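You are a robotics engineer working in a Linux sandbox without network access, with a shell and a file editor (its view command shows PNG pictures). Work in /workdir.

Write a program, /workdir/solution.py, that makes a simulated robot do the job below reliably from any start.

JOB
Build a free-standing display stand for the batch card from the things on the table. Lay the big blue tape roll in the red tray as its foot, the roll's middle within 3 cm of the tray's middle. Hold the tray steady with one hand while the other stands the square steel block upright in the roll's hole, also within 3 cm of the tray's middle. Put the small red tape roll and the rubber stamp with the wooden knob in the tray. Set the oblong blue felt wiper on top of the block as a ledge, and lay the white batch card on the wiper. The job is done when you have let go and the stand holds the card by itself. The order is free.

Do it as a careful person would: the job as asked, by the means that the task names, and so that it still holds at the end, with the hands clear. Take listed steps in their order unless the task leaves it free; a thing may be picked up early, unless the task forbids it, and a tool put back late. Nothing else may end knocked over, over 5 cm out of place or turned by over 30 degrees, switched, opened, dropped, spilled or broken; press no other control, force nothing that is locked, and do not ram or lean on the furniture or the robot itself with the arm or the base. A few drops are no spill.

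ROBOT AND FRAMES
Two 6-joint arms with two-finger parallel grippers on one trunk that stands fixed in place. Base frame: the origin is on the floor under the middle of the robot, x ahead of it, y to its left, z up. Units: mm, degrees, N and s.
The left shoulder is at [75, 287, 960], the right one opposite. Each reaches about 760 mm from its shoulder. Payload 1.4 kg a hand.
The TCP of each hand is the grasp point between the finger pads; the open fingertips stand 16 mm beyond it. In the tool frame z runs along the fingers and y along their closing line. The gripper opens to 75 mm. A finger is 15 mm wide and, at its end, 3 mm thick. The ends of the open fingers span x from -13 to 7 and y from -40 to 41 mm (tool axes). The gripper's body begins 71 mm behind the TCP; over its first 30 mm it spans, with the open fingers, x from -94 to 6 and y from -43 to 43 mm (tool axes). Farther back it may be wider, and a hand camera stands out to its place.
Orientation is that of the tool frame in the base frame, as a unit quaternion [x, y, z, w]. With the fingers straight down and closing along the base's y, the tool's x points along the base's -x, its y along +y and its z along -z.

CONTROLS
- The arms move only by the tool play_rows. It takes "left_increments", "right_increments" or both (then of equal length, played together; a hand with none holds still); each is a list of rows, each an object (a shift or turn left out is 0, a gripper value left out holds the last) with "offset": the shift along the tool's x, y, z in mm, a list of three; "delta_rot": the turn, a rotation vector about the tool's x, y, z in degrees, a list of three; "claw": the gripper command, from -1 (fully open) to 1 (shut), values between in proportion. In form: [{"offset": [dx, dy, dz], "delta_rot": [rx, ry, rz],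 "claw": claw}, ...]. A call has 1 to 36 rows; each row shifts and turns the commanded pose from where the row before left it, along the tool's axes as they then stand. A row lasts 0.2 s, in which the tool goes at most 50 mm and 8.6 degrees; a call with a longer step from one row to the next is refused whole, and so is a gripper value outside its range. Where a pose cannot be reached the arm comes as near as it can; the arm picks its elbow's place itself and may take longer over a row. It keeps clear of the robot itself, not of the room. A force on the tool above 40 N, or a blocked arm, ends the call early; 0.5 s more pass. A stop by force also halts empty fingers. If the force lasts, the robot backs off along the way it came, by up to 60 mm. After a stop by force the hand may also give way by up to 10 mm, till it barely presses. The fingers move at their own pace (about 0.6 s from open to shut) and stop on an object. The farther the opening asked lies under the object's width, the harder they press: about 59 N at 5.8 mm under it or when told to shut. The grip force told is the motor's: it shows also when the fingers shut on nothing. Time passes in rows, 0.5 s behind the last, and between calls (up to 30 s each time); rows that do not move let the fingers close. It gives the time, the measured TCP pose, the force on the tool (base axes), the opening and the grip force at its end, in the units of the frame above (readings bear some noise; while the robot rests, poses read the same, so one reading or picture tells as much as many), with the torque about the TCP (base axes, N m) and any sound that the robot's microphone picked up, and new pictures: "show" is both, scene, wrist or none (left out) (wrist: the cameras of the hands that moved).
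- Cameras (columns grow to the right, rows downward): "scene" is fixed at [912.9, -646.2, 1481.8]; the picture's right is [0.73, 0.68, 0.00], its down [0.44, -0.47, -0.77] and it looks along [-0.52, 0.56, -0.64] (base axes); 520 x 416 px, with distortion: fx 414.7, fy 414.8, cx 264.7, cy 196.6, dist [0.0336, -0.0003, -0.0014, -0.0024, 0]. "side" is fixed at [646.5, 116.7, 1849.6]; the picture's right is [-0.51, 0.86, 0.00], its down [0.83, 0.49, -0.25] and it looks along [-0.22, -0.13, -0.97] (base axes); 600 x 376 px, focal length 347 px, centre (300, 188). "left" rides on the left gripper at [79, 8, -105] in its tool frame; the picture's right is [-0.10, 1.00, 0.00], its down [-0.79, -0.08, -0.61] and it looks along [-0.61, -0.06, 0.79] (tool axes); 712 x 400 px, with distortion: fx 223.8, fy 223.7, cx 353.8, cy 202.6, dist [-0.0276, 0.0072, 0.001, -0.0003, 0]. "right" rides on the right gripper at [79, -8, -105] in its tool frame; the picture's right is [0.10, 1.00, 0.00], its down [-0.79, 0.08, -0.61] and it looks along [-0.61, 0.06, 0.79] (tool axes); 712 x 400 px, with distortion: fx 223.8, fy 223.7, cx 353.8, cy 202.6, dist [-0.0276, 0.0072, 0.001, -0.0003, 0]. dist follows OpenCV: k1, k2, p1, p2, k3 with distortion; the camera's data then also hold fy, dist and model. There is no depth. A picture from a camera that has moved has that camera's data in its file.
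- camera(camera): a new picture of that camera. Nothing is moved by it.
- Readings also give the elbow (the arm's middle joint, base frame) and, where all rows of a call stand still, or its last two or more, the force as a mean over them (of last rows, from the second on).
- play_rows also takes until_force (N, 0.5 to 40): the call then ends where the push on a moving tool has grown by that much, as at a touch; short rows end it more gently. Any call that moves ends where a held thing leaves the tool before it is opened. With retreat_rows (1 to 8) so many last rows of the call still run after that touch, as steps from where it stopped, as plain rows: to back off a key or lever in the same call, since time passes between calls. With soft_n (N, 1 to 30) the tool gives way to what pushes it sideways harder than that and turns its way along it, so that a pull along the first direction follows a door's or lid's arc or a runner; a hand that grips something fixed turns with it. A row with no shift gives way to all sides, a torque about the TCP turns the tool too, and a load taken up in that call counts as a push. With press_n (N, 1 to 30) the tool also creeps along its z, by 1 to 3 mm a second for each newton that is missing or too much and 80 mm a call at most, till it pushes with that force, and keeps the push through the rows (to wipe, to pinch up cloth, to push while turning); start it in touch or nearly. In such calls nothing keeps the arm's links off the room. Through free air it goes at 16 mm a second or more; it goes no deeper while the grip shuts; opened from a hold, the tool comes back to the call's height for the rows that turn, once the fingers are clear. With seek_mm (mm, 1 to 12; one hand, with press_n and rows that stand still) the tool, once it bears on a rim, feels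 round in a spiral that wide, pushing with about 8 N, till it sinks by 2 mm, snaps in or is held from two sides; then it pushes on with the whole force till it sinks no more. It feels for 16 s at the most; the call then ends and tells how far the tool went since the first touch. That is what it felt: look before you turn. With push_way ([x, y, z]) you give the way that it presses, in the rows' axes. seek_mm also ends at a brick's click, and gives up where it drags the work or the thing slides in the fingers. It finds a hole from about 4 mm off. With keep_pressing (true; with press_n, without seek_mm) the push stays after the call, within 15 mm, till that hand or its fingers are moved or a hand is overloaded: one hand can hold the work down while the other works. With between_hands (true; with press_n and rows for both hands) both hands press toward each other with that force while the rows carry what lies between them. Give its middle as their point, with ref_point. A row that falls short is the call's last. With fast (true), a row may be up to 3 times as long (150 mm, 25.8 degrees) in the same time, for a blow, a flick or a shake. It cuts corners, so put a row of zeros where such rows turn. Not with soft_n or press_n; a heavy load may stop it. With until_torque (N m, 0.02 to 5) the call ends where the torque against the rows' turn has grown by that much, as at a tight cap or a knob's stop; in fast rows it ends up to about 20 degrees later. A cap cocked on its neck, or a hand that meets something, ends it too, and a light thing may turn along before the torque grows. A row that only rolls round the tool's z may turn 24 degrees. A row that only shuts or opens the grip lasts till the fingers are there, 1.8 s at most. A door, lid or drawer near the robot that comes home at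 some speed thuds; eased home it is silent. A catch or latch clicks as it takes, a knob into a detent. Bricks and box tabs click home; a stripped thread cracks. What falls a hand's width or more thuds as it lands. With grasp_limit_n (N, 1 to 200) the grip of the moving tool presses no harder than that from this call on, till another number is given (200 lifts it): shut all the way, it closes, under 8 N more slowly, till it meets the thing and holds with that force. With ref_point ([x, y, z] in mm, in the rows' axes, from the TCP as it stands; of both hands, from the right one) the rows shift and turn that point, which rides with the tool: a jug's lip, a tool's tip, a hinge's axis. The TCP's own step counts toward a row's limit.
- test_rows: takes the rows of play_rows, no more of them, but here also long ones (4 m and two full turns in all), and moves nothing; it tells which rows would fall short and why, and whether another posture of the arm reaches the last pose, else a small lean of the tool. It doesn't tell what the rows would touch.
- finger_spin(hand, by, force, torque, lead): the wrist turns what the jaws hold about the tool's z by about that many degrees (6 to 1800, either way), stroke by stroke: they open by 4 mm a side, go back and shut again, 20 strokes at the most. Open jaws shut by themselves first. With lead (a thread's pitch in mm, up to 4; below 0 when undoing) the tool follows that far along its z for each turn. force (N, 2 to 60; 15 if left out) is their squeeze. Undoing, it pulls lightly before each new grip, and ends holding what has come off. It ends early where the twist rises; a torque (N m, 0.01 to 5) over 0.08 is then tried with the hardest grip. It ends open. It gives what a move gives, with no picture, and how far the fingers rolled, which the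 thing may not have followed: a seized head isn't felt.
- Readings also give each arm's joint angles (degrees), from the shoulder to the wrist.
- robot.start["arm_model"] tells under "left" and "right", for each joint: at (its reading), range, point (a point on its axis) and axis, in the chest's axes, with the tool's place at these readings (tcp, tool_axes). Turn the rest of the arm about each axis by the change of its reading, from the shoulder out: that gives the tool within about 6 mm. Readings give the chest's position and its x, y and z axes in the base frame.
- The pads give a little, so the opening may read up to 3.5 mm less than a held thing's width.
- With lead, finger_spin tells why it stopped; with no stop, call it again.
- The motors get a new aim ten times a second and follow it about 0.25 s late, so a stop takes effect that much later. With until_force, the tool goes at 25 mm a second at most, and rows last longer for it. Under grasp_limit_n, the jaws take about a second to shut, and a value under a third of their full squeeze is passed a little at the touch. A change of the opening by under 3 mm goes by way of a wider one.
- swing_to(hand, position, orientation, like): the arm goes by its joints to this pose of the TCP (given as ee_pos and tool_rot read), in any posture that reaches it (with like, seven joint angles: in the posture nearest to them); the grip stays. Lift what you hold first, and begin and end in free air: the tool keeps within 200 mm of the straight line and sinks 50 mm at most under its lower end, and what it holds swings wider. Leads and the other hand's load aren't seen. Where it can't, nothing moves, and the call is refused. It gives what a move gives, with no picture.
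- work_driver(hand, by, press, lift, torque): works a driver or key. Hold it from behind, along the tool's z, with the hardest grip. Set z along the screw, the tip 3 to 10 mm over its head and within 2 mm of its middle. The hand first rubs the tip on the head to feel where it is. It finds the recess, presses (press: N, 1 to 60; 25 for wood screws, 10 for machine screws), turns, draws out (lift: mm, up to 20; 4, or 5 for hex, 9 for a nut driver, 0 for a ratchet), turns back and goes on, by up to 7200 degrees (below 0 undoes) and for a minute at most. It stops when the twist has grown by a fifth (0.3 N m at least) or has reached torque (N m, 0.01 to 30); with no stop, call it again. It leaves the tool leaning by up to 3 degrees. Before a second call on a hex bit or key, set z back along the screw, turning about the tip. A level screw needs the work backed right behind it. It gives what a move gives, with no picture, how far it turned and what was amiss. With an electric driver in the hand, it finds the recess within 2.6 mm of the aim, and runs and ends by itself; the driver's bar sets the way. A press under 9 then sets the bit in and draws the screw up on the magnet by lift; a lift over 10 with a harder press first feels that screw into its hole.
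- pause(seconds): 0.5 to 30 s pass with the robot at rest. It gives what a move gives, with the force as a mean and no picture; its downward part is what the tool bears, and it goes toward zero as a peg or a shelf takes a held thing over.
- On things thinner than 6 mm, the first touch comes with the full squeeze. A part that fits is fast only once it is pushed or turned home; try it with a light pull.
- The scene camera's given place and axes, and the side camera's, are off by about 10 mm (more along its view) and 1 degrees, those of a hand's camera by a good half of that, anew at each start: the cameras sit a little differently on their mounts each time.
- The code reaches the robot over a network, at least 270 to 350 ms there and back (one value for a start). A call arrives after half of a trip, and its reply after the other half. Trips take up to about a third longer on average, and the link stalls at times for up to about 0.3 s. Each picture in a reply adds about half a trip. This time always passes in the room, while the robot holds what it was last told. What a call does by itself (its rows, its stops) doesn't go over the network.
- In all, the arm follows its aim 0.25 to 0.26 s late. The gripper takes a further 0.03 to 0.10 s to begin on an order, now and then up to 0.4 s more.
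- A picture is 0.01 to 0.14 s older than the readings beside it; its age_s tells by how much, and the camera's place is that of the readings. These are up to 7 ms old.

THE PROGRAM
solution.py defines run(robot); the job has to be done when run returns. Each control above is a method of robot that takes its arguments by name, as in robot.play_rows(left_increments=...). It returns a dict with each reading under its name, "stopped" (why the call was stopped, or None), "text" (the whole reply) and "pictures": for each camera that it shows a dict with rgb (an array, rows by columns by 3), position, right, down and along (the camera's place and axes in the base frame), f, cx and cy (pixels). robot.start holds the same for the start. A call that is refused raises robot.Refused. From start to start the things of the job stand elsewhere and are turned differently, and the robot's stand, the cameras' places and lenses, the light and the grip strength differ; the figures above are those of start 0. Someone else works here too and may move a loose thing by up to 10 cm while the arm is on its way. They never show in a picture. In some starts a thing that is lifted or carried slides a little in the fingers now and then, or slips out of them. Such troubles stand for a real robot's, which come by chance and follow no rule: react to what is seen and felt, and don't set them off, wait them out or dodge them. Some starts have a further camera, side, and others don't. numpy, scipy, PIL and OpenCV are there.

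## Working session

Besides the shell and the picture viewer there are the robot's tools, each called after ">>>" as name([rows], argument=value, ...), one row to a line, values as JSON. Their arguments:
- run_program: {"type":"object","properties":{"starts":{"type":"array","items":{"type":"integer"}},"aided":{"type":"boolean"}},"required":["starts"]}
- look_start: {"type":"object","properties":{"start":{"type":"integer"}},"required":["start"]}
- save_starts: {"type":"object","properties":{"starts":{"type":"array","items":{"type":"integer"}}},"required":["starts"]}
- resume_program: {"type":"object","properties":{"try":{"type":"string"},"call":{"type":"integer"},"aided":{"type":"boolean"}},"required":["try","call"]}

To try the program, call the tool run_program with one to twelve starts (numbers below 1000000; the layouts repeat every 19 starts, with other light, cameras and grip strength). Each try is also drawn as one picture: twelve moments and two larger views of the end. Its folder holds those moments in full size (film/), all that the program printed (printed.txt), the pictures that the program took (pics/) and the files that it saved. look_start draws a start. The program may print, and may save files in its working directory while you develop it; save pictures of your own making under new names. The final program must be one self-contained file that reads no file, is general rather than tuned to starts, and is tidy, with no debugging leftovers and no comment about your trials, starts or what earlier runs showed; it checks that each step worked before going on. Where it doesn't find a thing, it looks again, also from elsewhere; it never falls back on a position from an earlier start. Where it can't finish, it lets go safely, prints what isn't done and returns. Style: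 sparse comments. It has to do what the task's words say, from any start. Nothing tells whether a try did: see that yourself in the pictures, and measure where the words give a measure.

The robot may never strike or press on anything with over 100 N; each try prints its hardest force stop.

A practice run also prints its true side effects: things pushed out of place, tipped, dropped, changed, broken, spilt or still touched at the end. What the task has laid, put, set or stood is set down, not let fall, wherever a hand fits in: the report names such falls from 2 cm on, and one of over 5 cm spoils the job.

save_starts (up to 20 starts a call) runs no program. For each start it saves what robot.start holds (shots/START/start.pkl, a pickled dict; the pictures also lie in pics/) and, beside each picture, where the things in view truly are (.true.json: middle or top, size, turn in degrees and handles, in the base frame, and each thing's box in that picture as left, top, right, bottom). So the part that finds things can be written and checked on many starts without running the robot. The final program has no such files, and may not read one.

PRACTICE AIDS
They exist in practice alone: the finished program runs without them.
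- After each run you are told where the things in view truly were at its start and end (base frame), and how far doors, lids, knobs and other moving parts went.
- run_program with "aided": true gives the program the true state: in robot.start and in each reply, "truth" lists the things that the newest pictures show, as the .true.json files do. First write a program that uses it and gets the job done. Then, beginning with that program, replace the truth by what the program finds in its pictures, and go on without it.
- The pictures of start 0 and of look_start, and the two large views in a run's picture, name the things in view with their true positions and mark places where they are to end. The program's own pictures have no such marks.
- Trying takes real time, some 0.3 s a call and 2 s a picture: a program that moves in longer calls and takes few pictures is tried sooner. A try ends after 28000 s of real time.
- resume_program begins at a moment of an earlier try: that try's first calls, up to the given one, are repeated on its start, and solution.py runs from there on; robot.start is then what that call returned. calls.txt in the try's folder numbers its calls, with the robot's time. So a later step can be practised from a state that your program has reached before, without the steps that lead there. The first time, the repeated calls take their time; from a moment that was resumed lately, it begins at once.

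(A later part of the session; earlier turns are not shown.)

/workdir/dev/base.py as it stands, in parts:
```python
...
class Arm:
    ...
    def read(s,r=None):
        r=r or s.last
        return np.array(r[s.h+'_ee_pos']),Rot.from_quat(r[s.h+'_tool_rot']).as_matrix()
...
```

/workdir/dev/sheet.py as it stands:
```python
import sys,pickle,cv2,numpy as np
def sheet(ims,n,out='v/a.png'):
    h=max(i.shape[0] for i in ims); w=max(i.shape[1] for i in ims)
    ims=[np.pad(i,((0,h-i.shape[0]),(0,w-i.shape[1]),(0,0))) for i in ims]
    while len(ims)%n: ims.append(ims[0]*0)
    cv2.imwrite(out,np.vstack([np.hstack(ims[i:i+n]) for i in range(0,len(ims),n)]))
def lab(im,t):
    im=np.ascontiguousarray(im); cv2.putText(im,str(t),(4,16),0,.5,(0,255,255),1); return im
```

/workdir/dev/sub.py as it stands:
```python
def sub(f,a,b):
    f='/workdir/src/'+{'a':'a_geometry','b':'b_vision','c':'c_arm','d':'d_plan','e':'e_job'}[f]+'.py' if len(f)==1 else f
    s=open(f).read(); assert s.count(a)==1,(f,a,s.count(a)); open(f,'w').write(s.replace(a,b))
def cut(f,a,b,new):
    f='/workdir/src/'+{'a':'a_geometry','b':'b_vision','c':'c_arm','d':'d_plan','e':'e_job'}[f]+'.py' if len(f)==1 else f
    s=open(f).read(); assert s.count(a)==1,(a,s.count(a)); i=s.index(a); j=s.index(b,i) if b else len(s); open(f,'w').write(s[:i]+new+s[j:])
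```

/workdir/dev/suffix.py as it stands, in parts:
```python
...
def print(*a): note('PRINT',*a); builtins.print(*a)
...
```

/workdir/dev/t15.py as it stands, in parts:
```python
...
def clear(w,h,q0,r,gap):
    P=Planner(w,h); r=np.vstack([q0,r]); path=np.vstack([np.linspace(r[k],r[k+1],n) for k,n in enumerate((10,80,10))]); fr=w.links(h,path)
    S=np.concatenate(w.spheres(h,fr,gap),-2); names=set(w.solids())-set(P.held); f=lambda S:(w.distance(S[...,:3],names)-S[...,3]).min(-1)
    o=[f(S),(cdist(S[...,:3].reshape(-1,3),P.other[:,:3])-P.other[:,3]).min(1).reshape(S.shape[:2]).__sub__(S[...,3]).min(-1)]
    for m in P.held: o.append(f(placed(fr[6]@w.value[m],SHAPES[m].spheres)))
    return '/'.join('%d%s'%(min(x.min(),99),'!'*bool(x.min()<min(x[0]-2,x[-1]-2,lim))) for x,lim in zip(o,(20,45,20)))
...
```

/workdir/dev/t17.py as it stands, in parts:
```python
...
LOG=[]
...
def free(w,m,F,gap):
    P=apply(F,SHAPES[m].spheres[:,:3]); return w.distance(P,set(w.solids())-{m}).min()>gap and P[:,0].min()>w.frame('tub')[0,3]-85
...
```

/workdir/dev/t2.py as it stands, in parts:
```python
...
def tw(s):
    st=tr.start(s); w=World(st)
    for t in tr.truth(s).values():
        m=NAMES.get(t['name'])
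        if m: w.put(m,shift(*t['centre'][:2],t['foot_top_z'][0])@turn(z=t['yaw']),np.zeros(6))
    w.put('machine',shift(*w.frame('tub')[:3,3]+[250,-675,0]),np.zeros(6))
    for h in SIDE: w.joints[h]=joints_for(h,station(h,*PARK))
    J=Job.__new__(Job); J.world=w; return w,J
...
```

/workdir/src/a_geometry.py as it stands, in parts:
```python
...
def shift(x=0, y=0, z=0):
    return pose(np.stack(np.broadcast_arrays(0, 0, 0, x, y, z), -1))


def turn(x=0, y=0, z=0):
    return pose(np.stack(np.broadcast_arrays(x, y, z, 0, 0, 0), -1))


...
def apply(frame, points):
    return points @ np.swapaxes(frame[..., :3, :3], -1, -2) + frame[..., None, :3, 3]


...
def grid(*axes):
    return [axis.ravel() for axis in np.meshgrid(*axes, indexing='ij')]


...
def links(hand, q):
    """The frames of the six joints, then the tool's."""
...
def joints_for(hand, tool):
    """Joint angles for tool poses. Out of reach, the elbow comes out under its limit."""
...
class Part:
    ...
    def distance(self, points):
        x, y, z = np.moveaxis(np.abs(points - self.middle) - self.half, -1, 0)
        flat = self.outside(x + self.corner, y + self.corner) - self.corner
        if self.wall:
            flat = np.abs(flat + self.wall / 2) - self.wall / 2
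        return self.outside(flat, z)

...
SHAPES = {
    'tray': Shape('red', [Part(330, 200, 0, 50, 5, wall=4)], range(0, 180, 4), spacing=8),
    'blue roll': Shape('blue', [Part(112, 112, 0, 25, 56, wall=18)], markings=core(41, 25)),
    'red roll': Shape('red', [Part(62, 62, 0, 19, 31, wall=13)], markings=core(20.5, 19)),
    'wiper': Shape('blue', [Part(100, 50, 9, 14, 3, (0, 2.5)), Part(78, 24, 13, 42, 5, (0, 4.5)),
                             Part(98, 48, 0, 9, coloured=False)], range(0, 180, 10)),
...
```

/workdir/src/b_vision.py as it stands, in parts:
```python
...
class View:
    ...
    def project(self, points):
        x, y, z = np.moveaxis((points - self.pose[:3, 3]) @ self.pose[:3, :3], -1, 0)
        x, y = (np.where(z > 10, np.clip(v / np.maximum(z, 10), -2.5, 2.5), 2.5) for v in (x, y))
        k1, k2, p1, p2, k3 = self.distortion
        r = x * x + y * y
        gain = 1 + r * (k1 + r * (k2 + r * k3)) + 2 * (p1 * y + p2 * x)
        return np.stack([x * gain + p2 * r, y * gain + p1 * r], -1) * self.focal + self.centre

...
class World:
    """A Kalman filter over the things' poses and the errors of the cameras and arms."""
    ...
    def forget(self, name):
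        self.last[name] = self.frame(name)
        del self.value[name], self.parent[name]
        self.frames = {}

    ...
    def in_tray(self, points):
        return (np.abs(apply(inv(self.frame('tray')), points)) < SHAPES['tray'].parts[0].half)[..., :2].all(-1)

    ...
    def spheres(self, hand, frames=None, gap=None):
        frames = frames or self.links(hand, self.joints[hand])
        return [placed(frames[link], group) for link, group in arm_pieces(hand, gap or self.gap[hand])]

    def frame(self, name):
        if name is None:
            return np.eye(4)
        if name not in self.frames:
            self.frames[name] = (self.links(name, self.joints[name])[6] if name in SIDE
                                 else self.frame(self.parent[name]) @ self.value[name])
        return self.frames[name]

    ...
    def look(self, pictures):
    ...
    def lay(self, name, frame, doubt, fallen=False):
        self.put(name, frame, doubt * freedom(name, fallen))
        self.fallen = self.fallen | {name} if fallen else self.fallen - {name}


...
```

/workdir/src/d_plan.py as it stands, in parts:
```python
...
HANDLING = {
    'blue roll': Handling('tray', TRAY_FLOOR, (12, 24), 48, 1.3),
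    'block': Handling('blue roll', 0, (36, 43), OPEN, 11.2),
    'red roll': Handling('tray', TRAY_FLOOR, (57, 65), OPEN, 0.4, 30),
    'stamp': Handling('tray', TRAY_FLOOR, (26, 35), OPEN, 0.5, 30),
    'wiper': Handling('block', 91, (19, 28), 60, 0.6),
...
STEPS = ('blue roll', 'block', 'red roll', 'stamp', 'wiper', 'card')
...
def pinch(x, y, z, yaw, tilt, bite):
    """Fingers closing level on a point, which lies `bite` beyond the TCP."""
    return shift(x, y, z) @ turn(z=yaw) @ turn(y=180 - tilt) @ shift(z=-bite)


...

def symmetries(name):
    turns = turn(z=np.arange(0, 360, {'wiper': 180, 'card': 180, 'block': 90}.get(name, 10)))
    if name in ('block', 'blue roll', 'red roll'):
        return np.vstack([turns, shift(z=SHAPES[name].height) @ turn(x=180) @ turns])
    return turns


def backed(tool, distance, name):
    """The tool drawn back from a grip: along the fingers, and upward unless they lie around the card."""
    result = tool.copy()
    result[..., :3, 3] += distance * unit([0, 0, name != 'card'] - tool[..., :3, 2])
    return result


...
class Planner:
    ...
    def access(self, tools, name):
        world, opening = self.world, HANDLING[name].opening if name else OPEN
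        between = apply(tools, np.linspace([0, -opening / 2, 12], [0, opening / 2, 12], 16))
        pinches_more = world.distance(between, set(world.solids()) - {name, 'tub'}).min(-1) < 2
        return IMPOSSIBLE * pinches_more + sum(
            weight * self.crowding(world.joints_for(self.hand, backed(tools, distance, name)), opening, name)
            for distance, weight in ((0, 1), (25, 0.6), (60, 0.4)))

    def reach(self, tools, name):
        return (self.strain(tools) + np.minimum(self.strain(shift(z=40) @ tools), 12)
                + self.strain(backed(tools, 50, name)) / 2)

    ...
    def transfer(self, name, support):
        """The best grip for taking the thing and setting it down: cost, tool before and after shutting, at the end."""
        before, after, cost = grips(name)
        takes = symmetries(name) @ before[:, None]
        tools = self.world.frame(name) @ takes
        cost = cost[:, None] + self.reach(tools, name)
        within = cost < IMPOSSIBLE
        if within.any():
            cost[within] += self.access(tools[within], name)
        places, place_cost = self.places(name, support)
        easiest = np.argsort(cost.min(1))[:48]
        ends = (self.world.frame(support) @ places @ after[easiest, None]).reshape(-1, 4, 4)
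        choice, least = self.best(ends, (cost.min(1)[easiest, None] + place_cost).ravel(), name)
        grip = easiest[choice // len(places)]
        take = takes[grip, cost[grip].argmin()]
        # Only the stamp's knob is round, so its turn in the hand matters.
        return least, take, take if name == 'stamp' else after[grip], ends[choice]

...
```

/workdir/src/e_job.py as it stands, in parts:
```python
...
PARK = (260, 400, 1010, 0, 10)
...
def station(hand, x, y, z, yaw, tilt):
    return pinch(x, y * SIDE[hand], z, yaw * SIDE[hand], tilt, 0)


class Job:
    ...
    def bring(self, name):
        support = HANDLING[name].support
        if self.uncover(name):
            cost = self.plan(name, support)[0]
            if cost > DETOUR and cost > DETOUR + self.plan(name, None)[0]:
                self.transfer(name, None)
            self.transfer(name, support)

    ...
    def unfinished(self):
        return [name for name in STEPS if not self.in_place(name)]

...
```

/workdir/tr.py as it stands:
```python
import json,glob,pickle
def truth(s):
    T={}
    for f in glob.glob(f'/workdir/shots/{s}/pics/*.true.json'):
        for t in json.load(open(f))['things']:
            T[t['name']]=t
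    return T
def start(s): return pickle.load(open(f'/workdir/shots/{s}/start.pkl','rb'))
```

```bash
cd /workdir && sed -n '86,125p' runs/022_start144/log.txt | cut -c1-150; cat dev/t17.py; cat dev/load.py
```

```text
#47 t127.3 right 21 pos [ 254 -394 1007] q [-25 -12 108  75   6 -26] lag [ 0.2 -0.2 -0.1  0.1 -0.1  0.2] mm [-0.1 -0.4 -1.3] F [2 0 1] gap 48.4 0.1
>> grasp ['right', 'tray']
#48 t132.3 right 19 pos [ 411 -119  889] q [ 28  17 107  32  -5  12] lag [ 0.1 -0.2  0.6 -0.4  0.2 -0.1] mm [ 1.4 -0.3  1. ] F [-3 -3  0] gap 36.1 0.0
  L20 ri:tray 0.85/677/1 ri:blue  0.90/273/1 ri:red r 0.80/144/0 ri:wiper 1.00/328/2 ri:machi 0.77/50/5 ri:card 0.99/266/7
#50 t135.3 right 7 pos [ 417 -117  850] q [ 28  22 110  24  -5  11] lag [ 0.1  0.2 -0.4  0.3 -0.2  0.2] mm [-0.9 -0.4 -0.6] F [0 0 2] gap 36.1 0.0
  L21 ri:tray 0.85/675/1 ri:blue  0.97/200/0 ri:red r 0.66/148/0 ri:wiper 1.00/382/2 ri:machi 0.92/57/3 ri:card 0.99/282/9
  .. close_in [ 1.5  1.7  0.1 -0.3 -0.1 -0.1] 0.2s
#52 t138.2 right 7 pos [ 425 -117  818] q [ 28  27 111  18  -5  11] lag [ 0.  -0.1 -0.3  0.3 -0.1  0.2] mm [-1.  -0.6 -1.9] F [0 0 2] gap 36.1 0.1
  L22 ri:tray 0.93/599/1 ri:blue  0.97/168/0 ri:red r 0.71/150/0 ri:wiper 1.00/429/1 ri:machi 0.88/63/3 ri:card 0.98/300/8
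#54 t140.5 right 4 pos [ 426 -117  820] q [ 27  27 110  19  -5  11] lag [ 0.1 -0.1  0.2 -0.3 -0.1 -0. ] mm [ 0.  -0.6 -0.2] F [-1  0 -1] gap 36.1 0.1
  L23 ri:tray 0.93/594/1 ri:blue  0.97/173/0 ri:red r 0.74/158/0 ri:wiper 0.99/428/1 ri:machi 0.85/63/2 ri:card 0.97/294/7
  .. close_in [ 0.9 -0.5  0.   0.   0.3  0.1] 0.3s
#56 t144.1 right 3 pos [ 426 -117  820] q [ 27  27 110  19  -5  11] lag [-0.   0.   0.   0.   0.1 -0.1] mm [0.5 0.1 0.5] F [1 0 0] gap 3.0 32.0
>> pick ['left', 'block']
>> grasp ['left', 'block']
#57 t150.2 left 25 pos [674 156 902] q [-26  62  53  14  62 -36] lag [-0.  -0.2  0.4 -0.7  0.   0.1] mm [-0.4  0.6 -1.2] F [-5  3  1] gap 74.9 0.0
  L24 le:left  0.84/608/0 le:block 0.97/280/0
#59 t153.1 left 7 pos [689 174 873] q [-23  66  53   7  61 -33] lag [-0.1  0.2 -0.5  0.5 -0.2 -0.6] mm [-0.5  2.2  0.3] F [-6  1  1] gap 74.9 0.1
  L25 le:left  0.79/608/0 le:red r 0.69/340/0 le:block 0.89/284/1
  .. close_in [ 0.3  0.6 -0.2 -0.6 -0.2  0.4] 0.1s
#61 t156.1 left 7 pos [703 188 846] q [-21  70  50   3  58 -31] lag [-0.1  0.3 -0.8  0.6  0.  -0.1] mm [-0.8  1.2 -1.1] F [-7  3  3] gap 74.9 0.1
  L26 le:left  0.37/608/0!
  L27 sc:tray 0.99/305/0 sc:red r 1.00/183/0 sc:wiper 1.00/109/1 sc:stamp 0.95/85/0 sc:machi 0.87/29/0 sc:card 0.98/179/2 sc:block 0.81/59/0 si:tray 0
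  .. close_in [1.1 1.3 0.8 0.1 0.  0.2] 0.6s
#66 t160.5 left 3 pos [705 187 847] q [-21  70  49   3  58 -31] lag [-0.  -0.5  1.1 -0.6 -0.   0.2] mm [ 1.6 -0.3  1. ] F [-1 -2  1] gap 40.0 53.5
#67 t161.6 left swing pos [705 186 847] q [-21  71  49   4  58 -31] lag [ 0.1 -0.7  1.5 -0.8 -0.1  0.3] mm [ 1.9 -1.5  1.1] F [-15   6   0] gap 40.0 5
#68 t162.6 left swing pos [706 187 848] q [-21  70  50   2  59 -30] lag [ 0.1 -0.5  0.8  0.7 -0.4 -0.5] mm [ 2.4 -0.8  2.5] F [ 8 -4 -3] gap 40.0 52.8
#69 t163.7 left swing pos [706 186 849] q [-21  70  50   2  59 -30] lag [ 0.1 -0.5  0.7  1.2 -0.4 -0.6] mm [ 3. -1.  3.] F [ 5 -3 -5] gap 40.0 53.1
#70 t164.8 left swing pos [707 187 850] q [-21  71  49   2  59 -31] lag [ 0.1 -0.7  1.2  0.6 -0.5 -0.2] mm [ 3.1 -1.   2.8] F [-8  3 -8] gap 40.0 53.0
#71 t166.0 left swing pos [705 187 853] q [-21  70  49   4  58 -31] lag [ 0.1 -3.  -0.8  4.2 -0.2  0.1] mm [  1.4  -1.  -28.3] F [ 11  -5 -15] gap 40.
#72 t167.1 left swing pos [701 187 857] q [-21  69  49   8  57 -31] lag [-0.  -1.8 -0.7  0.4  0.8  0.1] mm [ -3.2   0.  -24.5] F [  4  -2 -17] gap 40.
#73 t168.1 left swing pos [699 187 862] q [-21  68  49   9  57 -31] lag [-0.  -1.  -0.5 -1.5  1.3  0.1] mm [ -5.1  -0.3 -19.4] F [  1   1 -16] gap 40.
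  L28 le:red r 0.72/373/0
>> set_down ['left', 'block', 'blue roll']
  .. best ('left', 'block', 1.4, 'tilt 75', [-20, 41, 110, -38, -45, 11]) 0.0s
#75 t170.4 left swing pos [699 187 862] q [-21  68  49   9  57 -31] lag [   1.6  -34.2   59.4  -38.  -102.2   41.8] mm [181.  170.8 -41.9] F [ 11  -4 
#76 t171.6 left swing pos [703 180 883] q [-21  65  50   8  54 -30] lag [  1.7 -31.7  58.7 -37.5 -99.8  41.3] mm [185.2 163.1 -21.3] F [ 18  -8 -13] g
#77 t172.7 left swing pos [702 172 886] q [-21  63  53   8  50 -28] lag [  1.6 -29.3  55.7 -36.6 -95.4  39.5] mm [184.  155.8 -18.3] F [  4  -2 -13] g
#78 t173.9 left swing pos [701 161 899] q [-21  59  56   7  44 -26] lag [  1.5 -25.8  52.6 -35.8 -89.8  37.1] mm [182.9 145.2  -5.1] F [ 18  -8 -12] g
#79 t175.1 left swing pos [696 147 910] q [-21  56  60   6  37 -23] lag [  1.4 -21.9  48.9 -35.2 -82.4  34.2] mm [178.5 130.7   6.5] F [ 14  -6 -12] g
__name__='x'
exec(open('/workdir/dev/t2.py').read())
LOG=[]
def fake(J,m,sup):
    w=J.world; c,h,b,a,p=J.plan(m,sup); LOG.append('%s>%s %s%.0f'%(m[:3],str(sup)[:3],h[0],c))
    if c>=IMPOSSIBLE: return False
    w.put(m,inv(a),np.zeros(6),h)
    try: F=w.frame(sup)@Planner(w,h).place(m,sup)
    except Trouble: LOG.append('NOPLACE'); raise
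    w.lay(m,F,1); J.dropped.discard(m); return True
Job.transfer=fake
def free(w,m,F,gap):
    P=apply(F,SHAPES[m].spheres[:,:3]); return w.distance(P,set(w.solids())-{m}).min()>gap and P[:,0].min()>w.frame('tub')[0,3]-85
def work(k):
    rng=np.random.default_rng(k); w,J=tw(k%19); J.dropped=set(); LOG.clear()
    if sys.argv[1]=='stamp':
        for m in STEPS[:3]: fake(J,m,HANDLING[m].support)
        LOG.clear(); m='stamp'; a,b=w.frame(m)[:3,3],w.frame('tray')[:3,3]+[-40,-60,0]
        while 1:
            p=a+(b-a)*rng.uniform()+np.r_[rng.normal(size=2)*25,0]; F=shift(*p)@turn(z=rng.uniform(0,360))@SHAPES[m].resting(90,4*w.in_tray(p[None])[0])
            if free(w,m,F,2): break
        w.lay(m,F,1,True); J.dropped={m}; todo=[m]
    else:
        M=sys.argv[1].split(','); m=M[k//19%len(M)]
        while 1:
            t=rng.uniform(0,7); F=shift(*rng.uniform(55,100)*np.array([np.cos(t),np.sin(t),0]))@w.frame(m)@turn(z=rng.uniform(-20,20))
            if free(w,m,F,8): break
        w.lay(m,F,1); todo=[m]
        for n in STEPS[:min(2,STEPS.index(m))]: w.lay(n,w.frame('tray')@shift(z=4),1)
    try:
        for n in todo:
            if HANDLING[n].support not in J.unfinished(): J.bring(n)
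    except Trouble: pass
    return '%3d %s %s %s %s'%(k,'ok  ' if all(J.in_place(n) for n in todo) else 'FAIL',m,F[:2,3].round(),'R%d rel %s '%(norm(F[:2,3]-[60,300*np.sign(F[1,3])]),(F-w.frame('machine'))[:2,3].round())+' '.join(LOG)+' near '+' '.join('%s%d'%(n[:4],d) for n in w.solids() if n!=m for d in [w.distance(apply(F,SHAPES[m].spheres[:,:3]),[n]).min()] if d<45))
import multiprocessing as mp
work.__module__='__main__'
for r in mp.Pool(2).imap(work,range(int(sys.argv[2]),int(sys.argv[3]))): print(r,flush=True)
import sys,glob,pickle,time
sys.path.insert(0,'/workdir'); sys.path.insert(0,'/workdir/dev')
for _f in sorted(glob.glob('/workdir/src/*.py'))+['/workdir/dev/dbg.py']: exec(compile(open(_f).read(),_f,'exec'))
from sheet import sheet,lab
import tr
```

```bash
cd /workdir && cat > dev/t18.py <<'E'
exec(open('/workdir/dev/load.py').read())
def state(run,n):
    d=pickle.load(open(glob.glob('runs/'+run)[0]+'/look%03d.pkl'%n,'rb'))
    w=World.__new__(World); w.__dict__.update(d['state']); w.frames={}
    pics={c:dict(p,rgb=cv2.imdecode(p['rgb'],1)) for c,p in d['pics'].items()}
    w.look(pics); return w
if __name__=='__main__':
  out=[]
  for a in sys.argv[2:]:
    n,_,c=a.partition(':'); w=state(sys.argv[1],int(n)); v=[v for v in w.views if v.camera.startswith(c)][0]
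    im=cv2.resize(v.image[...,::-1].astype(np.uint8),None,fx=2,fy=2,interpolation=cv2.INTER_CUBIC)
    im=(255*(im/255)**0.6).astype(np.uint8)
    for p in SHAPES['machine'].parts[3:6]:
        for i in range(3):
            for s in itertools.product((-1,1),repeat=2):
                a_,b_=[p.middle+p.half*np.insert(s,i,e) for e in(-1,1)]
                for x in v.project(apply(w.frame('machine'),np.linspace(a_,b_,int(p.half[i]/2)))): cv2.circle(im,tuple((x*2+.5).astype(int).tolist()),1,(0,255,0),-1)
    c=(v.project(apply(w.frame('machine'),np.array([[10,660,70.]])))[0]*2).astype(int); x0=np.clip(c[0]-350,0,im.shape[1]-700); y0=np.clip(c[1]-250,0,im.shape[0]-500)
    out.append(lab(im[y0:y0+500,x0:x0+700].copy(),a))
  sheet(out,2)
E
export OMP_NUM_THREADS=1 OPENBLAS_NUM_THREADS=1; python dev/t18.py 022_start144 24:l 25:l 3:l 27:sc
```

```text
Traceback (most recent call last):
  File "/workdir/dev/t18.py", line 17, in <module>
    for x in v.project(apply(w.frame('machine'),np.linspace(a_,b_,int(p.half[i]/2)))): cv2.circle(im,tuple((x*2+.5).astype(int).tolist()),1,(0,255,0),-1)
                             ~~~~~~~^^^^^^^^^^^
  File "/workdir/src/b_vision.py", line 282, in frame
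    else self.frame(self.parent[name]) @ self.value[name])
                    ~~~~~~~~~~~^^^^^^
KeyError: 'machine'
```

View /workdir/v/a.png

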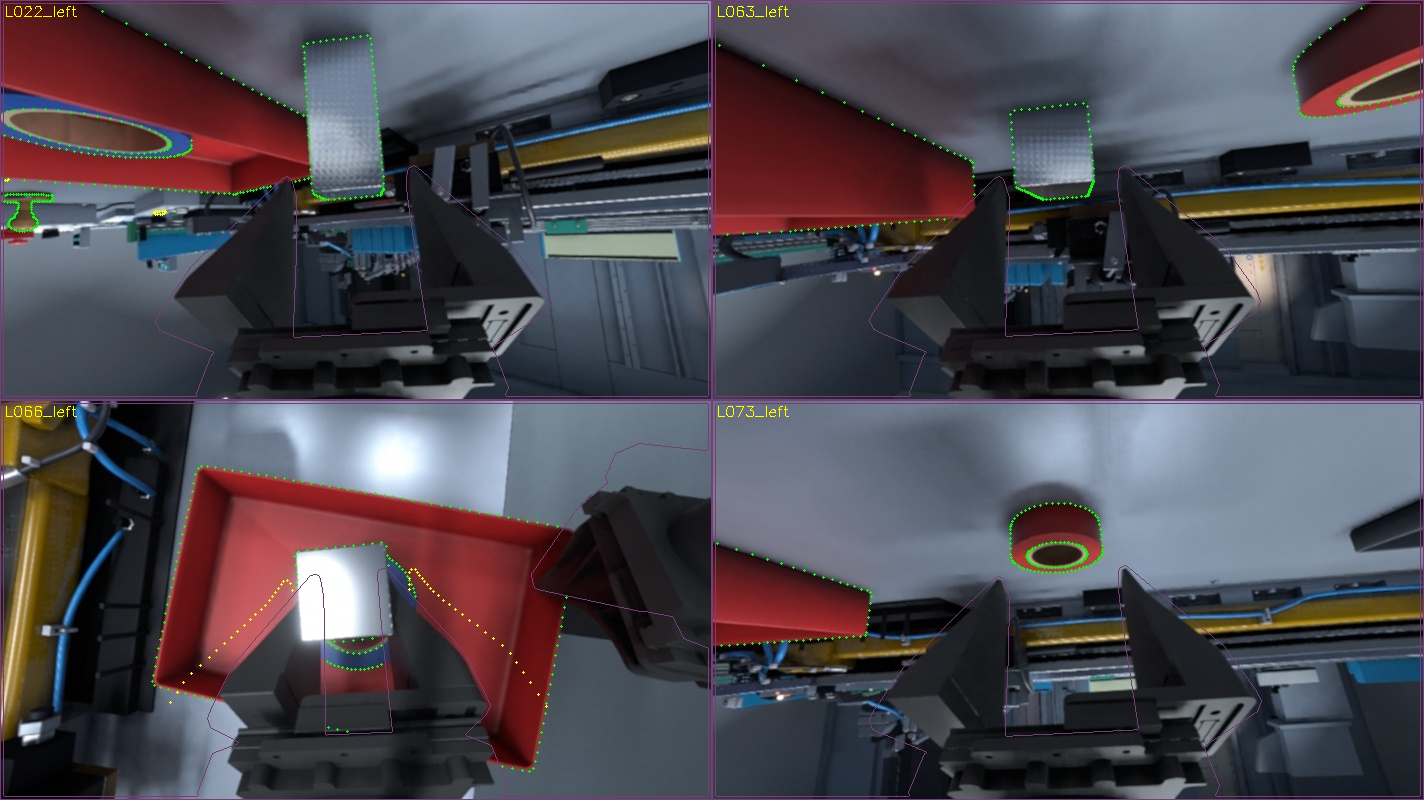

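```bash
cd /workdir && export OMP_NUM_THREADS=1 OPENBLAS_NUM_THREADS=1; python dev/t18.py 022_start144 24:l 26:l 27:si 27:sc
```

```text
(no output)
```

View /workdir/v/a.png

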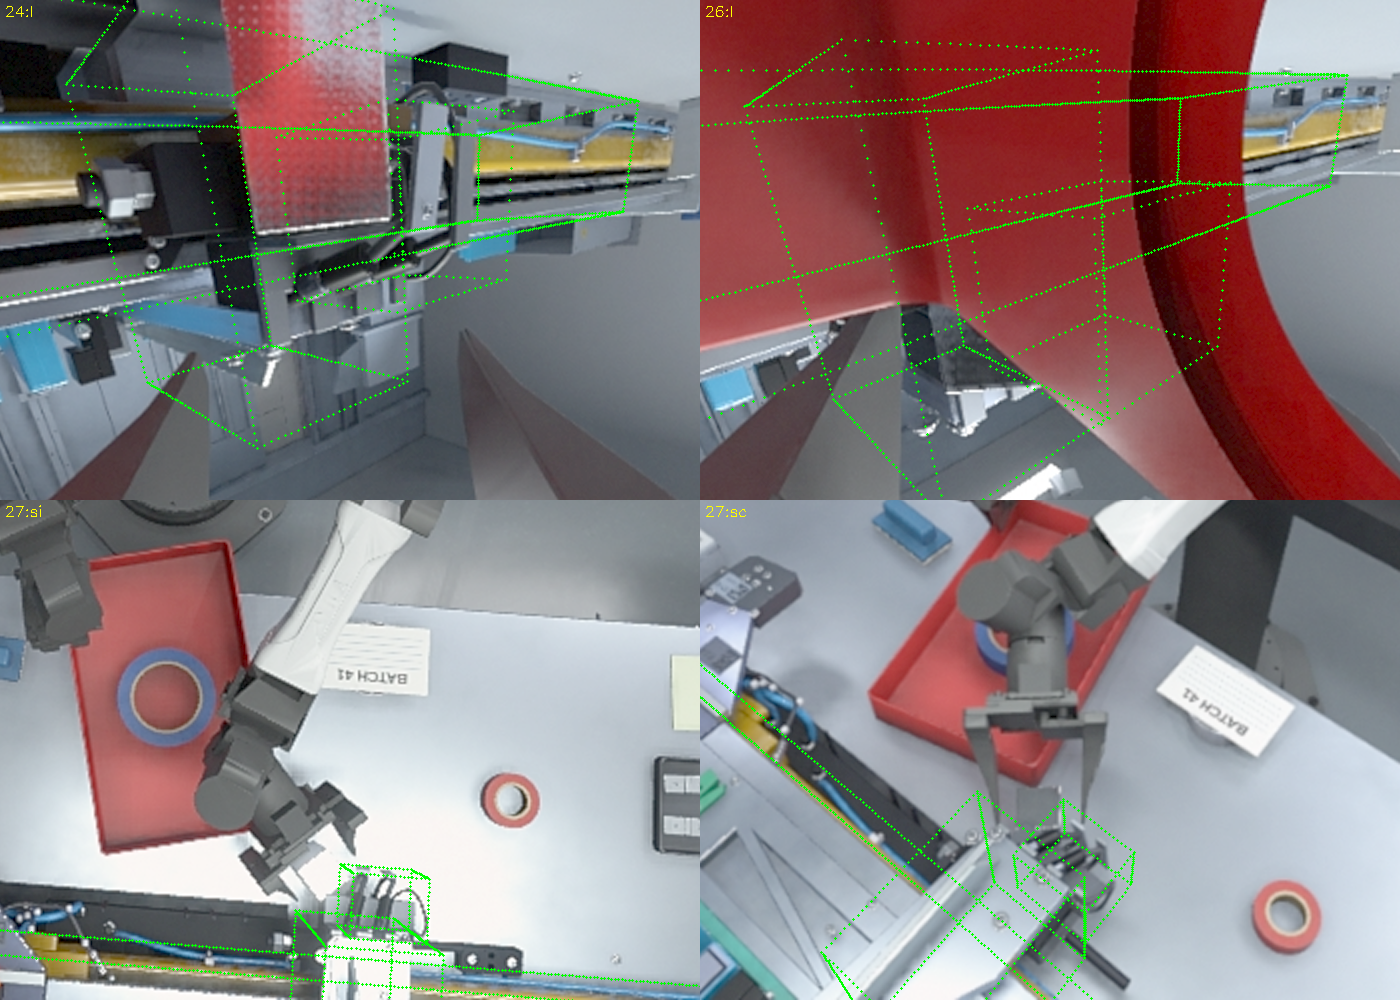

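```bash
cd /workdir && cat > dev/t19.py <<'E'
__name__='x'
exec(open('/workdir/dev/t2.py').read())
w,J=tw(11); w.lay('blue roll',w.frame('tray')@shift(z=4),1)
P=Planner(w,'left',[joints_for('right',station('right',*PARK))])
for op in (75,62):
  HANDLING['block'].opening=op
  print('opening',op,'yaw rows, tilt cols')
  tl=np.arange(20,80,5)
  print('    ',' '.join('%4d'%t for t in tl))
  for yaw in range(-79,62,10):
    T=pinch(699,186,780+np.interp(tl,[55,75],[70,76]),yaw,tl,0); T2=T@shift(z=-8)
    c=np.minimum(P.reach(T,'block')+P.access(T,'block'),2+P.reach(T2,'block')+P.access(T2,'block'))
    print('%4d'%yaw,' '.join('%4d'%min(x,999) for x in c))
E
export OMP_NUM_THREADS=1 OPENBLAS_NUM_THREADS=1; python dev/t19.py
```

```text
opening 75 yaw rows, tilt cols
       20   25   30   35   40   45   50   55   60   65   70   75
 -79  196  195  195  195  195  195  195  196  199  316  340  450
 -69  195  195  195  195  197  324  428  525  585  752  876  724
 -59  195  194  196  211  348  526  578  748  590  567  559  557
 -49  194  195  210  361  516  570  439  418  405  400  400  404
 -39  194  198  331  454  562  505  401  393  390  384  378  375
 -29  294  296  429  563  661  484  469  459  456  455  450  451
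 -19  294  295  416  560  591  446  435  429  432  393  380  382
  -9  294  294  297  520  453  430  383  379  373  369  364  363
   1  294  294  294  311  515  371  358  355  349  347  344  342
  11  294  294  294  294  430  351  334  271  268  265  262  262
  21  294  294  294  294  294  367  240  234  237  241  243  244
  31  194  194  194  196  196  197  146   27  143  173  249  259
  41  195  195  195  195  195  195  197  198   35   19   13   16
  51  195  195  195  195  195  195  198  198  198  196  196  197
  61  196  196  195  195  195  196  198  203  204  204  206  214
opening 62 yaw rows, tilt cols
       20   25   30   35   40   45   50   55   60   65   70   75
 -79  196  195  195  195  195  195  195  195  195  198  211  346
 -69  195  195  195  195  195  200  332  438  552  723  860  715
 -59  195  194  194  196  324  436  549  722  566  543  533  530
 -49  194  194  197  327  432  543  418  396  385  382  382  383
 -39  194  195  210  414  525  385  358  363  361  358  347  344
 -29  194  195  316  429  525  347  344  332  318  317  314  267
 -19  294  294  308  543  529  349  326  323  316  320  311  295
  -9  294  294  296  453  431  407  363  347  336  332  330  331
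   1  294  294  294  311  497  358  331  327  324  320  317  316
  11  294  294  294  294  438  338  317  312  248  245  243  241
  21  294  294  294  294  295  376  247  241  245  248  251  253
  31  194  194  196  196  196  197  158  140  155  185  262  271
  41  195  195  195  195  195  195  197  198   36   20   14   17
  51  195  195  195  195  195  195  198  198  198  196  196  197
  61  196  196  195  195  195  196  198  203  204  204  206  214
```

```bash
cd /workdir && cat >> dev/t19.py <<'E'
for op in (75,58):
 for yaw in (-49,-34,-19,-4,11,26,41):
  o=[]
  for tl in (35,40,45,50,60,70):
    T=pinch(699,186,780+np.interp(tl,[55,75],[70,76]),yaw,tl,8); q=w.joints_for('left',T); g=w.spheres('left',w.links('left',q),op)
    f,b=np.vstack(g[:2]),np.vstack(g[2:]); d=lambda s,n:(w.distance(s[:,:3],[n])-s[:,3]).min()
    o.append('t%d e%2d fm%3d bm%3d bt%3d'%(tl,q[2],d(f,'machine'),d(b,'machine'),d(b,'tray')))
  print(op,'%3d'%yaw,' | '.join(o))
E
export OMP_NUM_THREADS=1 OPENBLAS_NUM_THREADS=1; python dev/t19.py | tail -14
```

```text
75 -49 t35 e13 fm -9 bm 27 bt102 | t40 e13 fm-14 bm 20 bt102 | t45 e13 fm-18 bm  9 bt101 | t50 e28 fm-28 bm  1 bt100 | t60 e55 fm-26 bm  4 bt 98 | t70 e68 fm-25 bm  7 bt 97
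75 -34 t35 e13 fm-12 bm 27 bt 95 | t40 e13 fm-19 bm 20 bt 94 | t45 e35 fm-20 bm 15 bt 92 | t50 e51 fm-22 bm 17 bt 89 | t60 e69 fm-20 bm 20 bt 86 | t70 e81 fm-17 bm 25 bt 82
75 -19 t35 e13 fm-14 bm 30 bt 89 | t40 e13 fm-18 bm 24 bt 87 | t45 e46 fm-15 bm 25 bt 84 | t50 e59 fm-15 bm 27 bt 80 | t60 e76 fm-14 bm 33 bt 73 | t70 e87 fm-13 bm 40 bt 66
75  -4 t35 e13 fm -4 bm 36 bt 84 | t40 e19 fm-14 bm 29 bt 79 | t45 e46 fm-14 bm 32 bt 73 | t50 e59 fm-14 bm 35 bt 69 | t60 e76 fm-12 bm 43 bt 63 | t70 e87 fm-12 bm 52 bt 54
75  11 t35 e13 fm 12 bm 41 bt 65 | t40 e13 fm -4 bm 38 bt 54 | t45 e38 fm-11 bm 38 bt 44 | t50 e53 fm-11 bm 41 bt 37 | t60 e71 fm-11 bm 50 bt 27 | t70 e82 fm-10 bm 59 bt 26
75  26 t35 e13 fm 36 bm 48 bt 47 | t40 e13 fm 21 bm 47 bt 36 | t45 e13 fm  5 bm 45 bt 26 | t50 e35 fm -1 bm 47 bt 14 | t60 e58 fm  0 bm 56 bt -6 | t70 e71 fm  0 bm 66 bt -9
75  41 t35 e13 fm 38 bm 49 bt 36 | t40 e13 fm 38 bm 54 bt 27 | t45 e13 fm 41 bm 58 bt 18 | t50 e13 fm 30 bm 59 bt 11 | t60 e22 fm  8 bm 62 bt  5 | t70 e49 fm  9 bm 73 bt  2
58 -49 t35 e13 fm -4 bm 27 bt102 | t40 e13 fm -8 bm 20 bt102 | t45 e13 fm-16 bm  9 bt101 | t50 e28 fm-21 bm  1 bt100 | t60 e55 fm-20 bm  4 bt 98 | t70 e68 fm-20 bm  7 bt 97
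58 -34 t35 e13 fm -6 bm 27 bt 95 | t40 e13 fm-14 bm 20 bt 94 | t45 e35 fm-14 bm 15 bt 92 | t50 e51 fm-16 bm 17 bt 89 | t60 e69 fm-15 bm 20 bt 86 | t70 e81 fm-13 bm 25 bt 82
58 -19 t35 e13 fm-10 bm 30 bt 89 | t40 e13 fm-13 bm 24 bt 87 | t45 e46 fm-12 bm 25 bt 84 | t50 e59 fm-11 bm 27 bt 80 | t60 e76 fm-12 bm 33 bt 73 | t70 e87 fm -8 bm 40 bt 66
58  -4 t35 e13 fm -4 bm 36 bt 84 | t40 e19 fm-11 bm 29 bt 79 | t45 e46 fm-11 bm 32 bt 73 | t50 e59 fm-11 bm 35 bt 69 | t60 e76 fm -6 bm 43 bt 63 | t70 e87 fm -5 bm 52 bt 54
58  11 t35 e13 fm 10 bm 41 bt 65 | t40 e13 fm -5 bm 38 bt 54 | t45 e38 fm -6 bm 38 bt 44 | t50 e53 fm -5 bm 41 bt 37 | t60 e71 fm -4 bm 50 bt 27 | t70 e82 fm -4 bm 59 bt 26
58  26 t35 e13 fm 33 bm 48 bt 47 | t40 e13 fm 17 bm 47 bt 36 | t45 e13 fm  1 bm 45 bt 26 | t50 e35 fm -3 bm 47 bt 14 | t60 e58 fm -3 bm 56 bt -6 | t70 e71 fm -3 bm 66 bt -9
58  41 t35 e13 fm 35 bm 49 bt 36 | t40 e13 fm 33 bm 54 bt 27 | t45 e13 fm 34 bm 58 bt 18 | t50 e13 fm 24 bm 59 bt 11 | t60 e22 fm  3 bm 62 bt  5 | t70 e49 fm  3 bm 73 bt  2
```

```bash
cd /workdir && cat > dev/t19.py <<'E'
__name__='x'
exec(open('/workdir/dev/t2.py').read())
w,J=tw(11); w.lay('blue roll',w.frame('tray')@shift(z=4),1)
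P=Planner(w,'left',[joints_for('right',station('right',*PARK))])
yaw,tl,bite,h,lat=grid(np.arange(21,52,5),np.arange(45,81,5),[0,8],[0,5],[-5,0,5])
T=pinch(699,186,780+h+np.interp(tl,[55,75],[70,76]),yaw,tl,bite)@shift(y=lat)
c=P.reach(T,'block')+P.access(T,'block')
for m in (c*0,99*(lat!=0),99*(lat!=0)+99*(h!=0)):
  for i in np.argsort(c+m)[:7]:
    q=w.joints_for('left',T[i]); g=w.spheres('left',w.links('left',q),75)
    f,b=np.vstack(g[:2]),np.vstack(g[2:]); d=lambda s,n:(w.distance(s[:,:3],[n])-s[:,3]).min()
    print('%.1f'%c[i],yaw[i],tl[i],bite[i],h[i],lat[i],'e%2d fm%3d bm%3d bt%3d'%(q[2],d(f,'machine'),d(b,'machine'),d(b,'tray')))
  print()
exec(open('/workdir/dev/t18.py').read().split("if __name__")[0].split('\n',1)[1])
w=state('022_start4153',19); P=Planner(w,'left',[joints_for('right',station('right',*PARK))])
F=w.frame('block'); print(F[:3,3].round(1),np.degrees(np.arctan2(F[1,0],F[0,0])),w.frame('machine')[:3,3].round(1),w.frame('tray')[:3,3].round(1))
for tl in (60,65,70,75):
  for b_ in (0,8):
    T=F@pinch(0,0,np.interp(tl,[55,75],[70,76]),0,tl,b_)
    q=w.joints_for('left',T); g=w.spheres('left',w.links('left',q),75)
    f,b=np.vstack(g[:2]),np.vstack(g[2:])
    print(tl,b_,'%.0f %.0f'%(P.reach(T[None],'block')[0],P.access(T[None],'block')[0]),'e%2d fm%3d bm%3d bt%3d'%(q[2],d(f,'machine'),d(b,'machine'),d(b,'tray')))
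E
export OMP_NUM_THREADS=1 OPENBLAS_NUM_THREADS=1; python dev/t19.py
```

```text
5.2 46 75 8 5 5 e47 fm 15 bm 82 bt  6
5.3 41 75 8 5 -5 e53 fm  5 bm 79 bt  4
5.9 46 75 8 0 5 e48 fm 15 bm 80 bt  6
6.2 41 75 8 0 -5 e53 fm  5 bm 78 bt  4
6.9 41 70 8 0 -5 e45 fm  5 bm 73 bt  6
6.9 46 75 8 5 0 e43 fm 12 bm 82 bt 10
7.2 41 70 8 5 -5 e45 fm  5 bm 75 bt  6

6.9 46 75 8 5 0 e43 fm 12 bm 82 bt 10
7.4 46 75 8 0 0 e44 fm 12 bm 80 bt 10
9.9 46 75 0 5 0 e42 fm  6 bm 74 bt  6
10.6 46 75 0 0 0 e42 fm  6 bm 72 bt  6
11.5 41 70 8 0 0 e49 fm  9 bm 73 bt  2
11.5 41 70 8 5 0 e48 fm  9 bm 75 bt  2
12.3 46 80 8 5 0 e51 fm 12 bm 86 bt  8

7.4 46 75 8 0 0 e44 fm 12 bm 80 bt 10
10.6 46 75 0 0 0 e42 fm  6 bm 72 bt  6
11.5 41 70 8 0 0 e49 fm  9 bm 73 bt  2
15.0 41 75 8 0 0 e56 fm  9 bm 78 bt  0
17.2 41 65 8 0 0 e39 fm  8 bm 68 bt  3
22.2 46 70 8 0 0 e32 fm 12 bm 75 bt 12
25.1 46 70 0 0 0 e30 fm  6 bm 67 bt  8

[699.8 183.8 780. ] 43.912557804130486 [ 706.8 -441.3  780. ] [520.1   4.1 780. ]
60 0 195 227 e14 fm 22 bm 58 bt -6
60 8 195 15 e14 fm 25 bm 65 bt  0
65 0 195 217 e14 fm 12 bm 60 bt -1
65 8 195 7 e14 fm 15 bm 67 bt  2
70 0 139 113 e14 fm  2 bm 61 bt  2
70 8 30 2 e22 fm  6 bm 69 bt  6
75 0 13 121 e35 fm  1 bm 66 bt  1
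75 8 10 5 e38 fm  7 bm 74 bt  4
```

```bash
cd /workdir && sed -n '55,73p' runs/022_start4153/log.txt | cut -c1-260 | grep "^  L"; cat > dev/t20.py <<'E'
__name__='x'
exec(open('/workdir/dev/t18.py').read())
for n in (9,12,15,16,17,18,19):
    w=state('022_start4153',n); P=Planner(w,'left',[joints_for('right',station('right',*PARK))])
    F=w.frame('block'); M=w.frame('machine'); yw=lambda F:round(np.degrees(np.arctan2(F[1,0],F[0,0])),1)
    T=F@pinch(0,0,76,0,75,8)
    print(n,F[:3,3].round(1),yw(F),M[:3,3].round(1),yw(M),w.frame('tray')[:3,3].round(1),'%.0f %.0f'%(P.reach(T[None],'block')[0],P.access(T[None],'block')[0]),np.sqrt(np.diag(w.covariance)[w.slot['block']]).round(1))
E
export OMP_NUM_THREADS=1 OPENBLAS_NUM_THREADS=1; python dev/t20.py
```

```text
  L14 ri:tray 0.80/277/1 ri:blue  0.97/620/0 ri:red r 0.73/158/0 ri:card 0.84/268/4
  L15 ri:tray 0.90/364/6 ri:blue  0.98/620/0 ri:red r 0.67/155/1 ri:card 0.82/267/2
  L16 ri:tray 0.77/371/0 ri:blue  0.97/620/0 ri:red r 0.74/157/0 ri:card 0.85/265/1
  L17 ri:tray 0.85/327/0 ri:blue  0.97/620/0 ri:red r 0.68/162/0 ri:card 0.88/224/3
  L18 sc:tray 0.98/276/0 sc:blue  0.88/111/0 sc:red r 0.71/100/0 sc:wiper 0.99/107/0 sc:stamp 0.79/90/0 sc:machi 0.85/34/0 sc:card 0.59/102/0 sc:block 0.66/90/0 si:tray 0.99/251/0 si:blue  0.84/129/0 si:red r 0.86/105/0 si:wiper 1.00/50/0 si:stamp 1.00/57/0 si
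9 [701.3 183.6 780. ] 38.8 [ 707.2 -441.3  780. ] 0.0 [521.1   4.6 780. ] 1 235 [0.  0.  2.4 3.3 3.1 0. ]
12 [701.2 183.6 780. ] 38.8 [ 707.1 -441.3  780. ] 0.0 [521.1   4.6 780. ] 1 235 [0.  0.  2.4 3.3 3.1 0. ]
15 [701.2 183.8 780. ] 38.8 [ 707.5 -440.9  780. ] 0.0 [521.4   3.9 780. ] 1 237 [0.  0.  2.5 3.3 3.2 0. ]
16 [701.3 184.  780. ] 38.8 [ 707.5 -440.9  780. ] 0.0 [521.6   3.8 780. ] 1 238 [0.  0.  2.5 3.4 3.2 0. ]
17 [701.3 184.  780. ] 38.8 [ 707.5 -440.9  780. ] 0.0 [521.8   3.6 780. ] 1 239 [0.  0.  2.5 3.4 3.2 0. ]
18 [700.1 183.7 780. ] 38.7 [ 706.7 -441.5  780. ] 0.0 [520.2   4.  780. ] 1 236 [0.  0.  1.8 2.5 2.4 0. ]
19 [699.8 183.8 780. ] 43.9 [ 706.8 -441.3  780. ] 0.0 [520.1   4.1 780. ] 10 5 [0.  0.  0.9 2.4 2.4 0. ]
```

```bash
cd /workdir && python - <<'E'
exec(open('dev/sub.py').read())
cut('d','def symmetries(name):','def backed(','''def sides(name):
    """The turns that a grip may be given about the thing, and their cost. Shutting fingers undo a slight skew."""
    flip, yaw, skew = grid([0, 1] if name in ('block', 'blue roll', 'red roll') else [0],
                           range(0, 360, {'wiper': 180, 'card': 180, 'block': 90}.get(name, 10)),
                           {'block': [0, -5, 5, -12, 12], 'wiper': [0, -15, 15]}.get(name, [0]))
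    return shift(z=flip * SHAPES[name].height) @ turn(x=180 * flip) @ turn(z=yaw + skew), np.abs(skew)


''')
sub('d','''        takes = symmetries(name) @ before[:, None]
        tools = self.world.frame(name) @ takes
        cost = cost[:, None] + self.reach(tools, name)
''','''        turns, turn_cost = sides(name)
        takes = turns @ before[:, None]
        tools = self.world.frame(name) @ takes
        cost = cost[:, None] + turn_cost + self.reach(tools, name)
''')
E
grep -n -A12 "^def sides" src/d_plan.py; grep -l symmetries dev/*.py
cat > dev/t21.py <<'E'
__name__='x'
exec(open('/workdir/dev/t17.py').read().split('def work')[0])
REL={m:[] for m in ('tray',)+STEPS[:5]}
for s in range(19):
    w,_=tw(s)
    for m in REL: REL[m].append((w.frame(m)-w.frame('tub'))[:3,3])
def layout(k):
    rng=np.random.default_rng(k); w,J=tw(k%19); J.dropped=set(); LOG.clear()
    for m in REL: w.forget(m)
    for m in REL:
        while 1:
            F=shift(*w.frame('tub')[:3,3]+REL[m][rng.integers(19)]+np.r_[rng.normal(size=2)*10,0])@turn(z=rng.uniform(0,360))
            if free(w,m,F,5) and (m=='tray' or not w.in_tray(F[None,:3,3]).any()) and w.distance(F[None,:3,3]+[0,0,30],['card']).min()>30: break
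        w.lay(m,F,1)
    return w,J
def work(k):
    w,J=layout(k); F={m:w.frame(m) for m in REL}
    try:
        for n in STEPS*2:
            u=J.unfinished()
            if n in u and HANDLING[n].support not in u: J.bring(n)
    except Trouble: pass
    u=J.unfinished()
    return '%3d %s %s'%(k,'FAIL' if u else 'ok  ',' '.join(LOG))+''.join(' %s %s %d rel %s'%(m,F[m][:2,3].round(),np.degrees(np.arctan2(F[m][1,0],F[m][0,0])),(F[m]-w.frame('machine'))[:2,3].round()) for m in (['tray']+u[:1] if u else []) if m in F)
if len(sys.argv)>2 and sys.argv[0].endswith('t21.py'):
    import multiprocessing as mp
    work.__module__='__main__'
    for r in mp.Pool(2).imap(work,range(int(sys.argv[1]),int(sys.argv[2]))): print(r,flush=True)
E
export OMP_NUM_THREADS=1 OPENBLAS_NUM_THREADS=1; time timeout 560 python dev/t21.py 0 300 > /tmp/mixed.txt; wc -l /tmp/mixed.txt; grep FAIL /tmp/mixed.txt
```

```text
48:def sides(name):
49-    """The turns that a grip may be given about the thing, and their cost. Shutting fingers undo a slight skew."""
50-    flip, yaw, skew = grid([0, 1] if name in ('block', 'blue roll', 'red roll') else [0],
51-                           range(0, 360, {'wiper': 180, 'card': 180, 'block': 90}.get(name, 10)),
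52-                           {'block': [0, -5, 5, -12, 12], 'wiper': [0, -15, 15]}.get(name, [0]))
53-    return shift(z=flip * SHAPES[name].height) @ turn(x=180 * flip) @ turn(z=yaw + skew), np.abs(skew)
54-
55-
56-def backed(tool, distance, name):
57-    """The tool drawn back from a grip: along the fingers, and upward unless they lie around the card."""
58-    result = tool.copy()
59-    result[..., :3, 3] += distance * unit([0, 0, name != 'card'] - tool[..., :3, 2])
60-    return result
dev/t12.py
292 /tmp/mixed.txt
188 FAIL blu>tra r0 blo>Non l1 blo>blu l101 red>tra l1 sta>tra r1 blo>Non l0 blo>blu l101 tray [612. -92.] 128 rel [-98. 393.] block [596. 162.] 1 rel [-114.  647.]
206 FAIL blu>tra r2 blo>blu l1 red>tra l100 sta>tra r1 wip>blo l2 car>wip l6 red>tra l100 tray [642.  27.] 115 rel [-118.  412.] red roll [755. 369.] 149 rel [ -5. 754.]
258 FAIL blu>tra r0 blo>blu l100 red>tra l1 sta>tra r1 blo>blu l101 tray [604. -61.] 41 rel [-106.  374.] block [699. 170.] 145 rel [-11. 605.]
real	9m20.016s
user	0m0.685s
sys	0m0.111s
```

```bash
cd /workdir && python - <<'E'
import re,collections,numpy as np
C=collections.defaultdict(list)
for l in open('/tmp/mixed.txt'):
    for a,h,c in re.findall(r'(\w+>\w+) ([lr])(\d+)',l): C[a].append((int(c),int(l[:3]),h))
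for a,v in C.items():
    c=np.array([x[0] for x in v]); print(a,len(v),'left',sum(x[2]=='l' for x in v),np.percentile(c,[50,90,97]).round(),[x[:2] for x in sorted(v)[::-1] if x[0]>16][:14])
E
```

```text
blu>tra 292 left 0 [0. 1. 3.] []
blo>blu 294 left 293 [ 1.  5. 15.] [(101, 258), (101, 188), (101, 188), (100, 258), (51, 17), (19, 226), (19, 5), (17, 126), (17, 12)]
red>tra 293 left 293 [ 1.  2. 10.] [(100, 206), (100, 206), (26, 183), (22, 172), (20, 166), (19, 244), (19, 202), (18, 282), (18, 35)]
sta>tra 292 left 0 [0. 1. 1.] []
wip>blo 290 left 3 [1. 2. 5.] [(28, 232), (22, 286), (17, 132)]
car>wip 290 left 290 [6. 6. 6.] []
blo>Non 5 left 4 [ 1. 18. 27.] [(30, 6)]
wip>Non 1 left 0 [1. 1. 1.] []
```

```bash
cd /workdir && grep FAIL /tmp/moved.txt | cut -c1-140; python - <<'E'
import re,glob
# real moves seen so far
for f in sorted(glob.glob('runs/*/log.txt')):
    L=open(f).read()
    if 'DROP' in L[:50] and 0: continue
    for m in re.finditer(r'PRINT Trouble: the ([a-z ]+) (is not seen|has moved)',L):
        n=m.group(1); a=re.findall(r'FIND %s new \[\(\S+ \[(\d+), (-?\d+)'%n,L[:m.start()]); b=re.findall(r'FIND %s new \[\(\S+ \[(\d+), (-?\d+)'%n,L[m.end():])
        if a and b and 'PRINT DROP '+n not in L[:m.start()]: print(f.split('/')[1][4:],n,a[-1],[int(q)-int(p) for p,q in zip(a[-1],b[0])],end=' | ')
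E
```

```text
  1 FAIL red roll [795. 428.] R745 rel [ 35. 813.] red>tra l100 near mach24
 14 FAIL red roll [809. 383.] R753 rel [ 49. 768.] red>tra l100 near mach11
 31 FAIL blue roll [ 765. -334.] R705 rel [  5. 151.] blu>tra l100 near tray22 mach10
134 FAIL red roll [798. 441.] R751 rel [ 38. 826.] red>tra l100 near mach20
182 FAIL block [758. 114.] R722 rel [ 48. 549.] blo>blu l100 near mach14
191 FAIL red roll [808. 449.] R763 rel [ 48. 834.] red>tra l100 near mach10
267 FAIL red roll [808. 417.] R757 rel [ 48. 802.] red>tra l100 near mach10
280 FAIL red roll [812. 472.] R771 rel [ 52. 857.] red>tra l100 near mach8
337 FAIL red roll [812. 429.] R762 rel [ 52. 814.] red>tra l100 near mach8
340 FAIL red roll [734. 275.] R674 rel [ 24. 760.] red>tra l100 near mach8
359 FAIL blue roll [ 687. -278.] R627 rel [-23. 207.] blu>tra l100 near tray22
373 FAIL wiper [ 576. -422.] R530 rel [-184.   63.] wip>blo l100 near 
411 FAIL red roll [780. 301.] R720 rel [ 20. 786.] red>tra l100 near mach34
413 FAIL red roll [780. 469.] R739 rel [ 20. 854.] red>tra l100 near mach39
435 FAIL blue roll [ 680. -277.] R620 rel [-30. 208.] blu>tra l100 near tray21
541 FAIL red roll [720. 323.] R660 rel [ 10. 758.] red>tra l100 near mach17
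601 FAIL red roll [778. 275.] R718 rel [ 18. 760.] red>tra l100 near mach11
603 FAIL red roll [758. 486.] R722 rel [ -2. 871.] red>tra l100 near 
start146 wiper ('456', '-209') [80, -40] | 
```

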